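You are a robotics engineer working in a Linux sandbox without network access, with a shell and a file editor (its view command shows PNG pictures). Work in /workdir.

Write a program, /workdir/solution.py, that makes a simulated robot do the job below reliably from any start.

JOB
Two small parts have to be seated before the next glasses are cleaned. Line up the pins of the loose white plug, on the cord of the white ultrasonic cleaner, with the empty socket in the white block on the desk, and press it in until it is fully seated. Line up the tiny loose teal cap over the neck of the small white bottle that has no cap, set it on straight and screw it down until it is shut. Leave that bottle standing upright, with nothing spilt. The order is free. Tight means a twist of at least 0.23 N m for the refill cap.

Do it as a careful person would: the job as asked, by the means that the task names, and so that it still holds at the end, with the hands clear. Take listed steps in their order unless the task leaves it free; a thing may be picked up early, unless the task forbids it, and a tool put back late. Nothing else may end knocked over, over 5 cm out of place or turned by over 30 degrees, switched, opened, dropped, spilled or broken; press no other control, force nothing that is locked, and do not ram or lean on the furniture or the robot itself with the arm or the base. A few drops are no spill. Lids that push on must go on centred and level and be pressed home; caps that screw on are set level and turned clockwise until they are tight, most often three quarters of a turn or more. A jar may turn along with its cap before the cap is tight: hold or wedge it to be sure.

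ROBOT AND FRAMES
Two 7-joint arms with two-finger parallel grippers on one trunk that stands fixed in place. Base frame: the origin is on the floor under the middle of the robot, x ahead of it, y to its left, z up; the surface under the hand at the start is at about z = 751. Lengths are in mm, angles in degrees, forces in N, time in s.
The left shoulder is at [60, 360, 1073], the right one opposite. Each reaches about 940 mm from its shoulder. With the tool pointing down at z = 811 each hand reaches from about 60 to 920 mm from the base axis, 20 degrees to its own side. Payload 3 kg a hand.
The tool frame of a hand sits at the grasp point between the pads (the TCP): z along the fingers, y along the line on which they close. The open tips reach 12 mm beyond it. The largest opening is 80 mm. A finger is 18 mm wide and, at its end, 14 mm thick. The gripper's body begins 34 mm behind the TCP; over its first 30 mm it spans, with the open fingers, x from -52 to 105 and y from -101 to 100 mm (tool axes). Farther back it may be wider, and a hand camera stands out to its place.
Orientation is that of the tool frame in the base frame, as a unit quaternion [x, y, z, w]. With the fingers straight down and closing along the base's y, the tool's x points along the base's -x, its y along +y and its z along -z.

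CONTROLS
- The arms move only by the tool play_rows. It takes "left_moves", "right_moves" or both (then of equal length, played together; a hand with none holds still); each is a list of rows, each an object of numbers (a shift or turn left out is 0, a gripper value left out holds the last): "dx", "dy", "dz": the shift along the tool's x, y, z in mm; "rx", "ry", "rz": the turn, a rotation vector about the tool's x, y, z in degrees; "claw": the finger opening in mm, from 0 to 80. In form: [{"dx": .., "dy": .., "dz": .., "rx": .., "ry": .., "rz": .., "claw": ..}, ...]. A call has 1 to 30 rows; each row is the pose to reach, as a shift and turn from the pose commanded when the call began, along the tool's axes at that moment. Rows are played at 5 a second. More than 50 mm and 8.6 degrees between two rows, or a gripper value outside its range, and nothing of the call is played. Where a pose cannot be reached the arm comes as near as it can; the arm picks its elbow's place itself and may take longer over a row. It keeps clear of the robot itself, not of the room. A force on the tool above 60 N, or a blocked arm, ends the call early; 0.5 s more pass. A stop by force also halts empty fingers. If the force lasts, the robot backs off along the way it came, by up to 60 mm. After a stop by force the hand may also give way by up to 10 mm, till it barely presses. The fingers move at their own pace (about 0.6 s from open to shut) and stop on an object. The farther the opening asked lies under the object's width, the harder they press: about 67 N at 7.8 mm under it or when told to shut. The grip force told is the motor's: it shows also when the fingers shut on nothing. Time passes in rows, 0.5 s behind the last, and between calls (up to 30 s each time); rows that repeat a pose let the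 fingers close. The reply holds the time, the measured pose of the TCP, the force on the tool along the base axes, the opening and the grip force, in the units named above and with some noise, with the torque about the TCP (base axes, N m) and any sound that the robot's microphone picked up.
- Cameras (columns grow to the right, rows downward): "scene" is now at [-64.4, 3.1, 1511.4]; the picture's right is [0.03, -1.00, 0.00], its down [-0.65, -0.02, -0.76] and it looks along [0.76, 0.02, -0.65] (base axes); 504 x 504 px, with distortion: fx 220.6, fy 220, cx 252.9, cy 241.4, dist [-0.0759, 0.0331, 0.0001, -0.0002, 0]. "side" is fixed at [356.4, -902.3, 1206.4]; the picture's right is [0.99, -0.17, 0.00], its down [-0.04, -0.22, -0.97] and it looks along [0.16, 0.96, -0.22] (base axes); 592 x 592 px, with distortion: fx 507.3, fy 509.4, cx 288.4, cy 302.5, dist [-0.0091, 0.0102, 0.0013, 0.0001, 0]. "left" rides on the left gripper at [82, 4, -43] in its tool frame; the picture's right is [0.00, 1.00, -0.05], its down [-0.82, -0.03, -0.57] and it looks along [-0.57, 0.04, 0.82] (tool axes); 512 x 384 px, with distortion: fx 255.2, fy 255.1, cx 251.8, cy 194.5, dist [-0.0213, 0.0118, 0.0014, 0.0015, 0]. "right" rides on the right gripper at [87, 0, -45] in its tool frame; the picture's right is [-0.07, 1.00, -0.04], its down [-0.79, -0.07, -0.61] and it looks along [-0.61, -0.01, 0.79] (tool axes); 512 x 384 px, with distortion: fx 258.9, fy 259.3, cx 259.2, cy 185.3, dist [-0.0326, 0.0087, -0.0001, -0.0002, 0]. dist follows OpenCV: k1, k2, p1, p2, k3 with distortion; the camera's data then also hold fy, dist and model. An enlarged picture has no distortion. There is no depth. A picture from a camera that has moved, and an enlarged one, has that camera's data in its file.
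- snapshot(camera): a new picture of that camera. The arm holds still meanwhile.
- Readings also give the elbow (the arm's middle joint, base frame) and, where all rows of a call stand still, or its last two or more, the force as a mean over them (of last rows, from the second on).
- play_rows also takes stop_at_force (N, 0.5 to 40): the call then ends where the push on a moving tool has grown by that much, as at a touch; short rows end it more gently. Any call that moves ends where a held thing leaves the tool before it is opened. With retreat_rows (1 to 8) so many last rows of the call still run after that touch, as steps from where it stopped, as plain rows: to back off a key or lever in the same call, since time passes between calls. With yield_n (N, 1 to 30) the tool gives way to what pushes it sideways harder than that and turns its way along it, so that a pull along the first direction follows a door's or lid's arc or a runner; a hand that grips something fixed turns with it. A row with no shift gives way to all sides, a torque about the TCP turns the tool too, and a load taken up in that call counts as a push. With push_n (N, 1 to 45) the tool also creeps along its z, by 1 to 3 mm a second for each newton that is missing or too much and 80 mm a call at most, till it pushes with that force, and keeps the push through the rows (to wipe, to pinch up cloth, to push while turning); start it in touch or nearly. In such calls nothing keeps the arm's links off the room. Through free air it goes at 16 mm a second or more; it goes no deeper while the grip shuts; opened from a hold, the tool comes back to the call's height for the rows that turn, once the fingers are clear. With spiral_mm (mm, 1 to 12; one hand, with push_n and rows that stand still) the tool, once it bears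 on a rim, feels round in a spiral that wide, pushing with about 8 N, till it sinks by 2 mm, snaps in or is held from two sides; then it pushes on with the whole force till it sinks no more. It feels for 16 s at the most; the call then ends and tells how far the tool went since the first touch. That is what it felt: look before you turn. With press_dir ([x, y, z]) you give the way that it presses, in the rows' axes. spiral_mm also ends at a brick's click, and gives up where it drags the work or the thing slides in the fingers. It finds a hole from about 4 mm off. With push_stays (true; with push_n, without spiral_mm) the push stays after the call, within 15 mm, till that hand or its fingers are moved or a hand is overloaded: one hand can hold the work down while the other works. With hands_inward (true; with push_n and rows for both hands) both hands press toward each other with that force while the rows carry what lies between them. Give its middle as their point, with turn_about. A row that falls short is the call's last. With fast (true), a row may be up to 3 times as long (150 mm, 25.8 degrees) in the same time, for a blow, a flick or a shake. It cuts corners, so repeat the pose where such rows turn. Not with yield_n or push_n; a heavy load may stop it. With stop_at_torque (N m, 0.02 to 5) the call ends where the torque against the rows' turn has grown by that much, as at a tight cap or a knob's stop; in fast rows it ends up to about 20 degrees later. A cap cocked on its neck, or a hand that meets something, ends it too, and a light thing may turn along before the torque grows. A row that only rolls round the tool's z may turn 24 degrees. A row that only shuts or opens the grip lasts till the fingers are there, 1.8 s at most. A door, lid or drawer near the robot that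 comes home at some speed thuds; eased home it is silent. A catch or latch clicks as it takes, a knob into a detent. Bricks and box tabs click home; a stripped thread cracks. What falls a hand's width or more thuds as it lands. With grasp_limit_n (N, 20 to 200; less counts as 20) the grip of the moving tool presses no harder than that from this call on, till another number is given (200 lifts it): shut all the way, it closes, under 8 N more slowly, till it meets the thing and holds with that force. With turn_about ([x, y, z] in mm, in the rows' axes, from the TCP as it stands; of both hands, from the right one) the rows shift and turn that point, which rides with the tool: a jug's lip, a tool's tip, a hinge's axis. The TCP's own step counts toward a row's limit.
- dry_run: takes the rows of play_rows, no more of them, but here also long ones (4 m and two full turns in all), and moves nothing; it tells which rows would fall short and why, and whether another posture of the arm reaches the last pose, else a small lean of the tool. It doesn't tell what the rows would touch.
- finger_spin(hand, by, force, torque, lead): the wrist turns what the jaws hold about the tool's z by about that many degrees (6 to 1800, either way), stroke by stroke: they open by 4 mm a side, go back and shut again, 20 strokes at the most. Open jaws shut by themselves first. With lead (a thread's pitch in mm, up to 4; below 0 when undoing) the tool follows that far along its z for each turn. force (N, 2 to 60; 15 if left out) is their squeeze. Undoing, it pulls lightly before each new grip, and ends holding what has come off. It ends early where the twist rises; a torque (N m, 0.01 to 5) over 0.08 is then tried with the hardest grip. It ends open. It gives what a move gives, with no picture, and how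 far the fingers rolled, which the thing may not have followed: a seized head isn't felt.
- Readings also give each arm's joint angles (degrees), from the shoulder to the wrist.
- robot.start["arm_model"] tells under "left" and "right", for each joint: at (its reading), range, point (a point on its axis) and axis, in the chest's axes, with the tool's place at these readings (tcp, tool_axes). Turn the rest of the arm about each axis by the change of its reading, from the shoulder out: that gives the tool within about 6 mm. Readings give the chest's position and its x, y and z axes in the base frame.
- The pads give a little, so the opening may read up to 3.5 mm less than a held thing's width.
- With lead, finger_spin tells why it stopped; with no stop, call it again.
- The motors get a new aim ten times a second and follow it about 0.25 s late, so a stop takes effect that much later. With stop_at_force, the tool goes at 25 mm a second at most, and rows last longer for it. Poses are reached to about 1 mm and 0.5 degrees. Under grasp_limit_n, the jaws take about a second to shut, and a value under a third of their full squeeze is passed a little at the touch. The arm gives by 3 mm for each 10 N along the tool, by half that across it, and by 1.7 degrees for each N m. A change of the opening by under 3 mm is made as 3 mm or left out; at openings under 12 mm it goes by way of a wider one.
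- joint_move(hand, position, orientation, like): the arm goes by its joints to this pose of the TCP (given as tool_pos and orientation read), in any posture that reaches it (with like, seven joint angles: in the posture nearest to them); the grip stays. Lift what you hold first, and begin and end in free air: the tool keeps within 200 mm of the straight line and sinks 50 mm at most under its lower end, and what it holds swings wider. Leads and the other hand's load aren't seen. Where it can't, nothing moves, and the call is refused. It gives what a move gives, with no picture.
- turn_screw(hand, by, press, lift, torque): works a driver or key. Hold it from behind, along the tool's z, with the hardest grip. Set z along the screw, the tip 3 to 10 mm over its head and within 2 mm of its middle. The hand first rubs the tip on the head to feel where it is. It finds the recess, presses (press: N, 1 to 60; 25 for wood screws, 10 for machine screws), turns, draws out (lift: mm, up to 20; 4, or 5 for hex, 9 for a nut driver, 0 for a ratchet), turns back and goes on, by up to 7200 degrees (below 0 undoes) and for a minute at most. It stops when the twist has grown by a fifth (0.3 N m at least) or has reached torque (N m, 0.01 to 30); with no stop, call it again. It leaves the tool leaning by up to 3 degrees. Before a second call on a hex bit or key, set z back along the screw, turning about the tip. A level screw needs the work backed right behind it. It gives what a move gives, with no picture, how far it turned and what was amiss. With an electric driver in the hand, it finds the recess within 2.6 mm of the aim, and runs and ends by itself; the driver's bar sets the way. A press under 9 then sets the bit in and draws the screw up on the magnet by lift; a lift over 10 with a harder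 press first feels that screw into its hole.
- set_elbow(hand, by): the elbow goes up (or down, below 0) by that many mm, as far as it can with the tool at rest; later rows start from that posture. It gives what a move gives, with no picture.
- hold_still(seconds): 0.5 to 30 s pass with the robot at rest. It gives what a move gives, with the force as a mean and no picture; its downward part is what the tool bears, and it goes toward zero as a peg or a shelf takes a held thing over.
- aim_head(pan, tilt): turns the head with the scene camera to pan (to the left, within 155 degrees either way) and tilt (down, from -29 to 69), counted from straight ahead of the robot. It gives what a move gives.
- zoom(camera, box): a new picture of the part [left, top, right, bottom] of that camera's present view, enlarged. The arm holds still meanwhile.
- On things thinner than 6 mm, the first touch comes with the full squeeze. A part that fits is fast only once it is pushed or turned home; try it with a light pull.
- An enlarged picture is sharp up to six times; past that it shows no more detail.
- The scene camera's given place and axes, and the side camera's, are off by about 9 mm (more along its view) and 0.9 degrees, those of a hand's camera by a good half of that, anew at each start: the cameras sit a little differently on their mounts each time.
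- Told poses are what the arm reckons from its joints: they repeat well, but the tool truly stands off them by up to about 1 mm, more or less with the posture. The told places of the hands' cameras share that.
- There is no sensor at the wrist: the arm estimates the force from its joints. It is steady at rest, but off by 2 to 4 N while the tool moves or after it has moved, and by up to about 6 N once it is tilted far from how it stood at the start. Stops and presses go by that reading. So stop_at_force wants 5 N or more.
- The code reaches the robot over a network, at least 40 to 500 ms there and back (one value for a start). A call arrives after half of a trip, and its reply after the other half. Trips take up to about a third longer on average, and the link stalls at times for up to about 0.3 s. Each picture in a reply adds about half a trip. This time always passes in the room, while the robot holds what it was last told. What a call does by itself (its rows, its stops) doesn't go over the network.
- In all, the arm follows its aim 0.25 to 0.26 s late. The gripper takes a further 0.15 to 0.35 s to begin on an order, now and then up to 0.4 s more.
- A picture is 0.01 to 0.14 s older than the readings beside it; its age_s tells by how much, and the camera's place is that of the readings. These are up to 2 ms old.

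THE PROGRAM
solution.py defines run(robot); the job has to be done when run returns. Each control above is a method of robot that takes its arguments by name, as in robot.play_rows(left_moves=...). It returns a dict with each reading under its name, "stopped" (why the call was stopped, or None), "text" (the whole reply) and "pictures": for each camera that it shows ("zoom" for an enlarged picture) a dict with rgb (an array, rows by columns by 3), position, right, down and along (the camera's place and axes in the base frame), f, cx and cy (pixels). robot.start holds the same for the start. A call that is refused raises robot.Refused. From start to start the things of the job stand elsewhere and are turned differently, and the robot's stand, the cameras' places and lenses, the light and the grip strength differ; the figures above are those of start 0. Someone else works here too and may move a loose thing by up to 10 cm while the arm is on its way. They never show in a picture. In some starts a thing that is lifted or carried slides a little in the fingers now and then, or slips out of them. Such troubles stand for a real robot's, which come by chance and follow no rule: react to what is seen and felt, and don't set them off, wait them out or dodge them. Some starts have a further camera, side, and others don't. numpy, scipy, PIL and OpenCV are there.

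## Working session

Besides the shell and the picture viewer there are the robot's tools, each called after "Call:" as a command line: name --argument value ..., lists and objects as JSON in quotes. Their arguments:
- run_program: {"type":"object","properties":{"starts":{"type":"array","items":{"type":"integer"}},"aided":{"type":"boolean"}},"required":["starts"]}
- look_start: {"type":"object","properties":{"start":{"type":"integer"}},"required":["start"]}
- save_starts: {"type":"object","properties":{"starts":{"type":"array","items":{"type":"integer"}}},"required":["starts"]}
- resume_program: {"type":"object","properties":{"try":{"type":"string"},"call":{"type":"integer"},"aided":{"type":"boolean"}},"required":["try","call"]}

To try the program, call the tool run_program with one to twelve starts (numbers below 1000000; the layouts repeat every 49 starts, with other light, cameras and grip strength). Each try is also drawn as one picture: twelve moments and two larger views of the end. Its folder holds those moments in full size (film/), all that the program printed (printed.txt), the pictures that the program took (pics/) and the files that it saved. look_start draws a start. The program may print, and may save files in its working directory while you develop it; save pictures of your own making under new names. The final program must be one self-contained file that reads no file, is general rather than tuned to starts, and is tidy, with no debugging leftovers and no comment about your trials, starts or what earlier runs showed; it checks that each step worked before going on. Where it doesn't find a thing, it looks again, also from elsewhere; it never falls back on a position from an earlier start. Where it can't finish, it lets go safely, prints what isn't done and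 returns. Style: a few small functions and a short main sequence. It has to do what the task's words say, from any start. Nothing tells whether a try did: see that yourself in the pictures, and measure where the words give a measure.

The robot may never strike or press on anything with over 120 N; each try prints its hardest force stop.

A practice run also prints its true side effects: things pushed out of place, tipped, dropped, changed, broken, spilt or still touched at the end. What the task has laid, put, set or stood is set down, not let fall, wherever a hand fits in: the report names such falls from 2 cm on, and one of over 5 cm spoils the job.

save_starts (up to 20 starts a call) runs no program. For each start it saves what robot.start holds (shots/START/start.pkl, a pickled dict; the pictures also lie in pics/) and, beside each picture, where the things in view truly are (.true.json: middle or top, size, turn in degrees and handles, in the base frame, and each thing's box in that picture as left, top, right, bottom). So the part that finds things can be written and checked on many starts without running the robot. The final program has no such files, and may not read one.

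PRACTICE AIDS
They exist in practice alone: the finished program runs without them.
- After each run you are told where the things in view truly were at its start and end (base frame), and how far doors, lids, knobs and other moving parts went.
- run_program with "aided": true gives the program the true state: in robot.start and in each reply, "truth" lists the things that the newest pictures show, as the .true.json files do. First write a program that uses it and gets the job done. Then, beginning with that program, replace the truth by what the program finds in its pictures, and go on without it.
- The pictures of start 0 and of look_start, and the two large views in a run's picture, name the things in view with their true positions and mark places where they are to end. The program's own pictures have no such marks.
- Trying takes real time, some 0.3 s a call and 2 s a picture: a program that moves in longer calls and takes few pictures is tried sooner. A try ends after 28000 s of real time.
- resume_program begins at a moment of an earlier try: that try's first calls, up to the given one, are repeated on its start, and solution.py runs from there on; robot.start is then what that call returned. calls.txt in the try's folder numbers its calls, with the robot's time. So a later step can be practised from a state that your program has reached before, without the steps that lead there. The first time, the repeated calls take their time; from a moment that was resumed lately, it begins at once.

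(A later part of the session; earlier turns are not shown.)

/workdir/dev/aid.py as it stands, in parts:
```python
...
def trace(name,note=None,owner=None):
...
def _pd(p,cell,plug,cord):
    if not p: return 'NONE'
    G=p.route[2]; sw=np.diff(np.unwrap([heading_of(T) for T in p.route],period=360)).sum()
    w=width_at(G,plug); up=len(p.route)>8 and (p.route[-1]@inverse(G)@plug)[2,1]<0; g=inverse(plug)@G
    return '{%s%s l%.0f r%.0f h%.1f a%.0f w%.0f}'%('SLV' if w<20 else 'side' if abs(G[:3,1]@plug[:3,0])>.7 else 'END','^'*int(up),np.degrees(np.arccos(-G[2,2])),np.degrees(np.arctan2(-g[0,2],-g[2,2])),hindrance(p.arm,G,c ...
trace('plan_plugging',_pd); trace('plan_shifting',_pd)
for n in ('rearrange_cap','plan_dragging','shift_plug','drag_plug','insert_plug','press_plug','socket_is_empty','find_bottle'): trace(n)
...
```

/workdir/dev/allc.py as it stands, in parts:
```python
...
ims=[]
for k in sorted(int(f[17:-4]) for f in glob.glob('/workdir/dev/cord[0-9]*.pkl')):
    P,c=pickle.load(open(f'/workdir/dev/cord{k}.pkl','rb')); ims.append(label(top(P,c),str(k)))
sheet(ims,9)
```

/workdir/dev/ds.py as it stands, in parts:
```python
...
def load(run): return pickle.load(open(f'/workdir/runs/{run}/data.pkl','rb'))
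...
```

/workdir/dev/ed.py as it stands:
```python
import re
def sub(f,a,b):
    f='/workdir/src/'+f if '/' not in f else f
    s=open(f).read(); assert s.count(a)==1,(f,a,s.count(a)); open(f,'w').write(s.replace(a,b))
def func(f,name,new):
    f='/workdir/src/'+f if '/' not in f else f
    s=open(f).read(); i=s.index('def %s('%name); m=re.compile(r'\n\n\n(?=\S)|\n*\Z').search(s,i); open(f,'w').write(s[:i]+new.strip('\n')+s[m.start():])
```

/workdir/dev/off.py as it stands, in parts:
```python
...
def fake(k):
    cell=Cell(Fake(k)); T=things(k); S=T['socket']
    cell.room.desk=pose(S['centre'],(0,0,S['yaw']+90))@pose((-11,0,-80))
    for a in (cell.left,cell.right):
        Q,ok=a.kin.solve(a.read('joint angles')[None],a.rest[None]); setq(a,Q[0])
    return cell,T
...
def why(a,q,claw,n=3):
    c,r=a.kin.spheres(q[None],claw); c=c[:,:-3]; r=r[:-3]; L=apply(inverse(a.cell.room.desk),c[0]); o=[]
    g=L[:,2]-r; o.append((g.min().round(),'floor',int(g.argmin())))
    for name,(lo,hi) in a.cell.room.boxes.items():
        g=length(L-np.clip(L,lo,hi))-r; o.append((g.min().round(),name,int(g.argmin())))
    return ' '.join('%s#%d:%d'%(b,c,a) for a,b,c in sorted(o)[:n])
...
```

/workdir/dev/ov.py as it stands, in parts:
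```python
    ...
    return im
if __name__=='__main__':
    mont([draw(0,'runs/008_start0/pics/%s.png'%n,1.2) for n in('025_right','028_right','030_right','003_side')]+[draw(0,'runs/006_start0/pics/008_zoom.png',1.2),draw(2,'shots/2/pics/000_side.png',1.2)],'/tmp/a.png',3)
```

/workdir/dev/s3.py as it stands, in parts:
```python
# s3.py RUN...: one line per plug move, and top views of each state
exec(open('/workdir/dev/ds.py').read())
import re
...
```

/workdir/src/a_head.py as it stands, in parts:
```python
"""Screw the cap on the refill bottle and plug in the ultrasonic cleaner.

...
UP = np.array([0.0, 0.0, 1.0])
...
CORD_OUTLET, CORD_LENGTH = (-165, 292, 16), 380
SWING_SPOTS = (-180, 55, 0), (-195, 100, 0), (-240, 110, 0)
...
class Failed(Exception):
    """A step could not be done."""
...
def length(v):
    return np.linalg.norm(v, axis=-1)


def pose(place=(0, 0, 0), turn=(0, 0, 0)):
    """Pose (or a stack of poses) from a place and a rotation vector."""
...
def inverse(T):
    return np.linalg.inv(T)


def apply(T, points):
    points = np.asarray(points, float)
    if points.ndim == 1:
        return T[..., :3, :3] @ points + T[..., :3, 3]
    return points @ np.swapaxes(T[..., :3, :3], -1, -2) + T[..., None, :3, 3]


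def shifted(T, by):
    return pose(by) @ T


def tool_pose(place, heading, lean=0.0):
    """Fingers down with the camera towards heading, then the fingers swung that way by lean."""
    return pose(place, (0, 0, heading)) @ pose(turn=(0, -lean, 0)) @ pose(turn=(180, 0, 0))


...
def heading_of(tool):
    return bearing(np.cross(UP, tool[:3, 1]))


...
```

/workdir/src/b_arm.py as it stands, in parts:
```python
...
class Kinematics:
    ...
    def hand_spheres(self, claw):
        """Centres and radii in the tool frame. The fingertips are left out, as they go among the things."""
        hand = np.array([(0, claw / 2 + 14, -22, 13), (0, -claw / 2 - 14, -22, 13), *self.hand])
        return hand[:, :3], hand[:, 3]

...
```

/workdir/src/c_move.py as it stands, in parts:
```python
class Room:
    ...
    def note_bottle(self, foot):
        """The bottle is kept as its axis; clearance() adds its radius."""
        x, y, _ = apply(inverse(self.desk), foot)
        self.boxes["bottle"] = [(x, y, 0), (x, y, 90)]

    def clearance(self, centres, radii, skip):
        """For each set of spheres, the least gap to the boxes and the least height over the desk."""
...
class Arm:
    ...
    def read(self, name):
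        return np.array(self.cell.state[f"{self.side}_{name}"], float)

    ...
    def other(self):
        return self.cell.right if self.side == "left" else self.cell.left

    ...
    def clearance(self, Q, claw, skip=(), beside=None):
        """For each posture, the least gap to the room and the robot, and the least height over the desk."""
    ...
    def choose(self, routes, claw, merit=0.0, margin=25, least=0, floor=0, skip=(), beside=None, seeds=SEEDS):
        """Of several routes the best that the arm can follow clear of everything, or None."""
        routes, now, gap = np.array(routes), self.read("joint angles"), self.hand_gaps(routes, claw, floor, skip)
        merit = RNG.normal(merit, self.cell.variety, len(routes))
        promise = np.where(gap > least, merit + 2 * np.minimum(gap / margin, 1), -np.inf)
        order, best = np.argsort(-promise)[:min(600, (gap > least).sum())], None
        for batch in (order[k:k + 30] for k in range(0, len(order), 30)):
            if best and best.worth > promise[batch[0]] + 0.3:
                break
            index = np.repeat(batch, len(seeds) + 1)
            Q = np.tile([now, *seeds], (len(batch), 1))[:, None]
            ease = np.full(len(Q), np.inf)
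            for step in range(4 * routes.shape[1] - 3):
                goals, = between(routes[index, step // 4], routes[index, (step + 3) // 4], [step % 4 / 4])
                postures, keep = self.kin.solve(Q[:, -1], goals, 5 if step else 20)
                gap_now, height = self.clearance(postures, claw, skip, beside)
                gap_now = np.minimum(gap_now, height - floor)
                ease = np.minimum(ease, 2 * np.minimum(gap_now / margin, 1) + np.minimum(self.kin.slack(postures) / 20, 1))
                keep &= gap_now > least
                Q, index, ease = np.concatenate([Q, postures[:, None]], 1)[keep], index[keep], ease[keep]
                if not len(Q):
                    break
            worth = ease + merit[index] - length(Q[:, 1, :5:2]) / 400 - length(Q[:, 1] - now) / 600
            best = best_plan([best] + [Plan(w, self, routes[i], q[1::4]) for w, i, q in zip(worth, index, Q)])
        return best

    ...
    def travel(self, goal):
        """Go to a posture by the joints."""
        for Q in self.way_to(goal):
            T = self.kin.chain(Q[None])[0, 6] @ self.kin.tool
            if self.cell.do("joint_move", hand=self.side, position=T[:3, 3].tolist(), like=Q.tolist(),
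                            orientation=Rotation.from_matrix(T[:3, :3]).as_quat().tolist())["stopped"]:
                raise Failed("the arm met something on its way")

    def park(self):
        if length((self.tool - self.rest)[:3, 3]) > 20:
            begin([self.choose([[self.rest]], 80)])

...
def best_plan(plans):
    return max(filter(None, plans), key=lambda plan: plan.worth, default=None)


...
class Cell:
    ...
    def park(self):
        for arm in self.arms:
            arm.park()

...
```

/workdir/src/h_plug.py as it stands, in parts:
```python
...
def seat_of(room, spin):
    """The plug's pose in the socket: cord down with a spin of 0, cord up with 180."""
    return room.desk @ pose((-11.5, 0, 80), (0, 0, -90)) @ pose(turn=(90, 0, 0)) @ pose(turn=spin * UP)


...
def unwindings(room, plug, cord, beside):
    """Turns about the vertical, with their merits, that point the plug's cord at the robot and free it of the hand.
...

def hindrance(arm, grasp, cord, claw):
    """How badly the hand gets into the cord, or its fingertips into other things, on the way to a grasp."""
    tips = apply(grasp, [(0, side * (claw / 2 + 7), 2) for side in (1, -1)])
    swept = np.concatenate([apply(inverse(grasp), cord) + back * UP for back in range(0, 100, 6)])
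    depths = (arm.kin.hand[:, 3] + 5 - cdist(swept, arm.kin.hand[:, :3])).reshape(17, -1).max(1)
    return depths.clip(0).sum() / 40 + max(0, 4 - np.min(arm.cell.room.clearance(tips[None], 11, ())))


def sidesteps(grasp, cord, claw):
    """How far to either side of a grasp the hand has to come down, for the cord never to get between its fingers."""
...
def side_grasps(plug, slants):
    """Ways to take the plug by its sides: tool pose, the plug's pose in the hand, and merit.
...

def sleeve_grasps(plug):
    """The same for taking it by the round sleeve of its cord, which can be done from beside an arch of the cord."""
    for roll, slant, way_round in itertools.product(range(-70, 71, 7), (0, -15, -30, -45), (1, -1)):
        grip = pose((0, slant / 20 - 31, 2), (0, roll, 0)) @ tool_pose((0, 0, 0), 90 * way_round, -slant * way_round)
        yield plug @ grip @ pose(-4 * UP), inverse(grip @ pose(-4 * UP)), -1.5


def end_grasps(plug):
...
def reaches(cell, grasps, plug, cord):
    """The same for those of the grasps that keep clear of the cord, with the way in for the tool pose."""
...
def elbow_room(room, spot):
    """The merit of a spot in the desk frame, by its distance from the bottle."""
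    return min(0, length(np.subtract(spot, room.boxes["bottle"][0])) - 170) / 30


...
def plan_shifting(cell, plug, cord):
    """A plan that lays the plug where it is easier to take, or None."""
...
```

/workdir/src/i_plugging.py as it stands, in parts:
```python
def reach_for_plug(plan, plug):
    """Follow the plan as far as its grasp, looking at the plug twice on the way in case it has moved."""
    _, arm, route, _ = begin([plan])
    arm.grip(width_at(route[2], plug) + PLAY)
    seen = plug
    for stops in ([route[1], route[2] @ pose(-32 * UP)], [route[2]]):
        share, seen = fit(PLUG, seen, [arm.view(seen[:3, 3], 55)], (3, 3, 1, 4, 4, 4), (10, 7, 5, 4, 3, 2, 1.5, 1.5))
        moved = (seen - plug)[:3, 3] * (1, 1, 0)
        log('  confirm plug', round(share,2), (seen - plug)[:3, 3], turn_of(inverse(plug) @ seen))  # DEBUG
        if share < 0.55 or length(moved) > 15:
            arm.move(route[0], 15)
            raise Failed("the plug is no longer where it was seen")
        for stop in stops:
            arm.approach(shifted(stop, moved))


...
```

View /tmp/m.png

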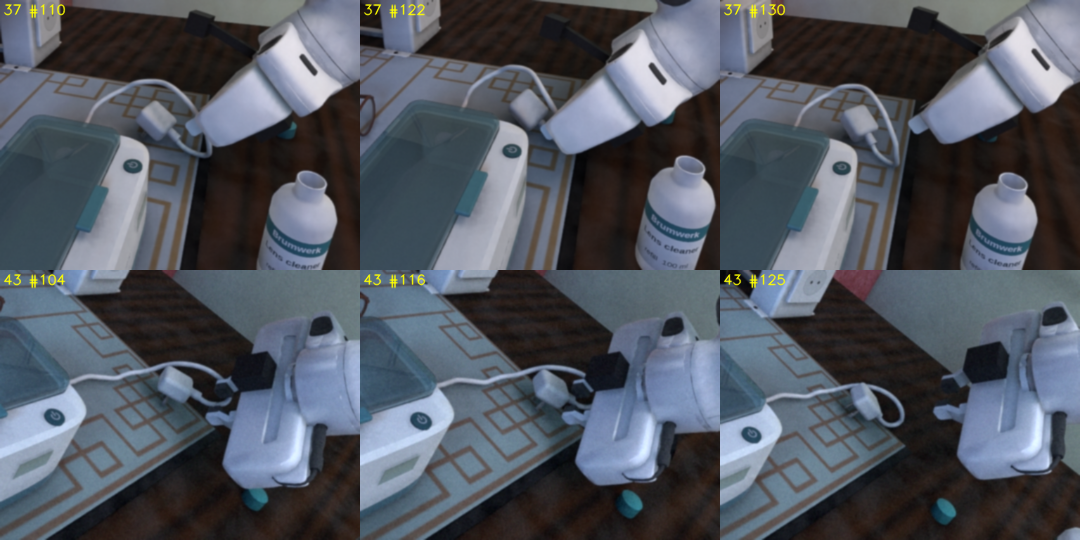

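```bash
cd /workdir && python - <<'E'
exec(open('/workdir/dev/ed.py').read())
H='h_plug.py'; I='i_plugging.py'; C='c_move.py'
sub(C,'''            begin([self.choose([[self.rest]], 80)])''','''            self.travel(sure(self.choose([[self.rest]], 80)).postures[0])''')
func(C,'begin','''
def sure(plan):
    if plan is None:
        raise Failed("no arm can get there")
    return plan


def begin(plans):
    """Bring an arm to the start of the best of the plans."""
    plan = sure(best_plan(plans))
    plan.arm.other.park()
    plan.arm.travel(plan.postures[0])
    return plan
''')
sub(C,'min(600,','min(900,')
func(H,'hindrance','''
def hindrance(arm, grasp, cord, claw):
    """How badly the hand gets into the cord, or its fingertips into other things, on the way to a grasp."""
    gap, height = arm.cell.room.clearance(apply(grasp, [[(0, side * (claw / 2 + 7), 2) for side in (1, -1)]]), 11, ())
    swept = np.concatenate([apply(inverse(grasp), cord) + back * UP for back in range(0, 100, 6)])
    centres, radii = arm.kin.hand_spheres(claw)
    depths = (radii + 5 - cdist(swept, centres)).reshape(17, -1).max(1)
    return depths.clip(0).sum() / (claw - 12) + max(0, 4 - gap[0], 6 - height[0])
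''')
func(H,'sleeve_grasps','''
def sleeve_grasps(plug):
    """The same for taking it by the round sleeve of its cord, which serves even when it lies on its side."""
    for roll, slant, way_round in itertools.product(range(-65, 15, 5), (0, -12, -24, -36), (1, -1)):
        grip = pose((0, slant / 20 - 31, 2), (0, roll, 0)) @ tool_pose((0, 0, 0), 90 * way_round, -slant * way_round)
        yield plug @ grip @ pose(-2 * UP), inverse(grip @ pose(-2 * UP)), -0.5
''')
func(H,'plan_plugging','''
def swings(room, grasp, turn):
    """Ways, with their merits, to turn the upright hand over the open desk. A cord still coiled bears no pull."""
    here = (inverse(room.desk) @ grasp)[:3, 3] * (1, 1, 0)
    for spot, early, short in itertools.product(SWING_SPOTS, (0, 0.5, 1), (0, 40, 80)):
        places = np.linspace(here + early * (spot - here), spot, 4)
        headings = heading_of(grasp) + np.linspace(0, turn - np.clip(turn, -short, short), 4)
        pull = max(0, length(places[0] - CORD_OUTLET) - length(here - CORD_OUTLET))
        yield (pose(apply(room.desk, places + 85 * UP), np.outer(headings, UP)) * (1, -1, -1, 1),
               elbow_room(room, spot) - pull / 30 - short / 200 - abs(turn) / 400)


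def plan_plugging(cell, plug, cord):
    """A plan that takes the plug, swings it round over the open desk and brings it to the socket, or None."""
    room, routes, merits = cell.room, [], []
    turns = {side: unwindings(room, plug, cord, 20 * side) for side in (-1, 0, 1)}
    ways_round = {0: side_grasps(plug, range(10, 70, 8)), 180: (*side_grasps(plug, range(-48, 9, 8)), *sleeve_grasps(plug))}
    for spin, grasps in ways_round.items():
        for way, held, merit in reaches(cell, grasps, plug, cord):
            lift, ends = shifted(way[2], 20 * UP), [seat_of(room, spin) @ pose(out * UP) @ inverse(held) for out in (50, 11)]
            merit -= 2 * (ends[0][2, 2] + 0.6) ** 2 + spin / 180
            for turn, ease in turns[np.sign(round(apply(inverse(plug) @ way[1], -20 * UP)[0] / 24))]:
                for swing, smoothness in swings(room, way[2], turn - spin):
                    routes.append([*way, lift, *swing, *ends])
                    merits.append(merit + ease + smoothness)
    return best_plan(arm.choose(routes, 44, merits, margin=20, least=3) for arm in cell.arms if routes)
''')
sub(I,"moved = (seen - plug)[:3, 3] * (1, 1, 0)","moved = (seen @ inverse(plug) @ route[2] - route[2])[:3, 3] * (1, 1, 0)")
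E
cat > dev/a.py <<'E'
# a.py K | RUN:idx ... offline planner
exec(open('/workdir/dev/ds.py').read())
src=open('/workdir/dev/aid.py').read(); exec(src[src.index('def _pd'):src.index("trace('plan_plugging'")])
ks=sys.argv[1:] or sorted((f[17:-4] for f in glob.glob('/workdir/dev/cord[0-9]*.pkl')),key=int)
def desc(p,cord,plug):
    if not p: return 'NONE'
    a=p.arm; g,h=a.clearance(p.postures,44); i=int(np.minimum(g,h).argmin())
    return '%.1f %s %s [%d %s]'%(p.worth,a.side[0],_pd(p,0,plug,cord),i,why(a,p.postures[i],44,1))
def state(k):
    if ':' in k:
        r,i=k.split(':'); D=load(r); e=[e for e in D['cord'] if 'plug' in e][int(i)]; cell,T=fake(int(r.split('start')[1])%49)
        cell.room.desk=D['desk']; cell.room.boxes['bottle']=e['boxes']['bottle']; return cell,e['plug'],e['r']
    cell,T=fake(int(k)); room=cell.room; room.note_bottle(np.array(T['refill bottle']['centre']))
    P,c=pickle.load(open(f'/workdir/dev/cord{k}.pkl','rb')); return cell,room.desk@P,apply(room.desk,c)
if __name__=='__main__':
  for k in ks:
    cell,plug,cord=state(k); room=cell.room
    t=time.time(); p=plan_plugging(cell,plug,cord); t1=time.time()-t
    out='%s roll %.0f D %s %.0fs'%(k,np.degrees(np.arctan2(-plug[2,0],plug[2,2])),desc(p,cord,plug),t1)
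    if (not p or p.worth<0) and os.environ.get('S'):
        t=time.time(); p=plan_shifting(cell,plug,cord); out+=' | S %s %s %.0fs'%(desc(p,cord,plug),p and apply(inverse(room.desk),p.route[-2][:3,3]).round(),time.time()-t)
    print(out,flush=True)
E
cat > dev/pa.sh <<'E'
#!/bin/bash
export OMP_NUM_THREADS=1 OPENBLAS_NUM_THREADS=1; cd /workdir; n=$(( ($#+1)/2 ))
python dev/a.py "${@:1:$n}" > /tmp/o1 2>&1 & [ $# -gt 1 ] && python dev/a.py "${@:$((n+1))}" > /tmp/o2 2>&1; wait; cat /tmp/o1; [ $# -gt 1 ] && cat /tmp/o2
E
chmod +x dev/pa.sh; python dev/s3.py 047_start{13,18,28,32,37,43} | grep -o "^047.*\|#[0-9]* fit" | tr '\n' ' '; echo; dev/pa.sh 047_start13:{1,2} 047_start18:{1,2,3} 047_start28:{1,2} 047_start32:{1,2,3} 047_start37:{1,2,3} 047_start43:{1,2}
```

```text
047_start13: #91 fit #158 fit #229 fit #296 fit #369 fit #443 fit #519 fit #593 fit 047_start18: #92 fit #297 fit #370 fit #441 fit #511 fit 047_start28: #98 fit #175 fit #251 fit #325 fit #399 fit 047_start32: #89 fit #157 fit 047_start37: #93 fit #160 fit #229 fit #298 fit 047_start43: s(1.54r){END l48 h0.0 a0 w54} c0.96 c0.95 shift #153 fit #220 fit #288 fit #363 fit #429 fit #502 fit #570 fit 
047_start13:1 roll 41 D -13.1 r {side^ l60 r-22 h3.8 a-24 w145} [2 floor#20:7] 22s
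047_start13:2 roll 40 D -10.1 r {side^ l60 r-22 h3.4 a-24 w135} [2 floor#20:7] 12s
047_start18:1 roll 1 D -4.4 l {SLV^ l35 r-20 h2.8 a-20 w142} [9 block#1:17] 2s
047_start18:2 roll 3 D -2.3 l {SLV^ l42 r-15 h1.1 a-20 w131} [9 block#1:21] 4s
047_start18:3 roll 68 D NONE 0s
047_start28:1 roll 54 D -13.9 r {SLV^ l35 r-30 h10.7 a24 w148} [2 floor#22:11] 2s
047_start28:2 roll 50 D -12.4 r {SLV^ l24 r-40 h10.1 a12 w162} [9 block#0:5] 4s
047_start32:1 roll -35 D -4.1 r {side l56 r42 h0.0 a0 w118} [8 floor#22:3] 1s
Traceback (most recent call last):
  File "/workdir/dev/a.py", line 17, in <module>
    cell,plug,cord=state(k); room=cell.room
                   ~~~~~^^^
  File "/workdir/dev/a.py", line 11, in state
    r,i=k.split(':'); D=load(r); e=[e for e in D['cord'] if 'plug' in e][int(i)]; cell,T=fake(int(r.split('start')[1])%49)
                                   ~~~~~~~~~~~~~~~~~~~~~~~~~~~~~~~~~~~~~^^^^^^^^
IndexError: list index out of range
```

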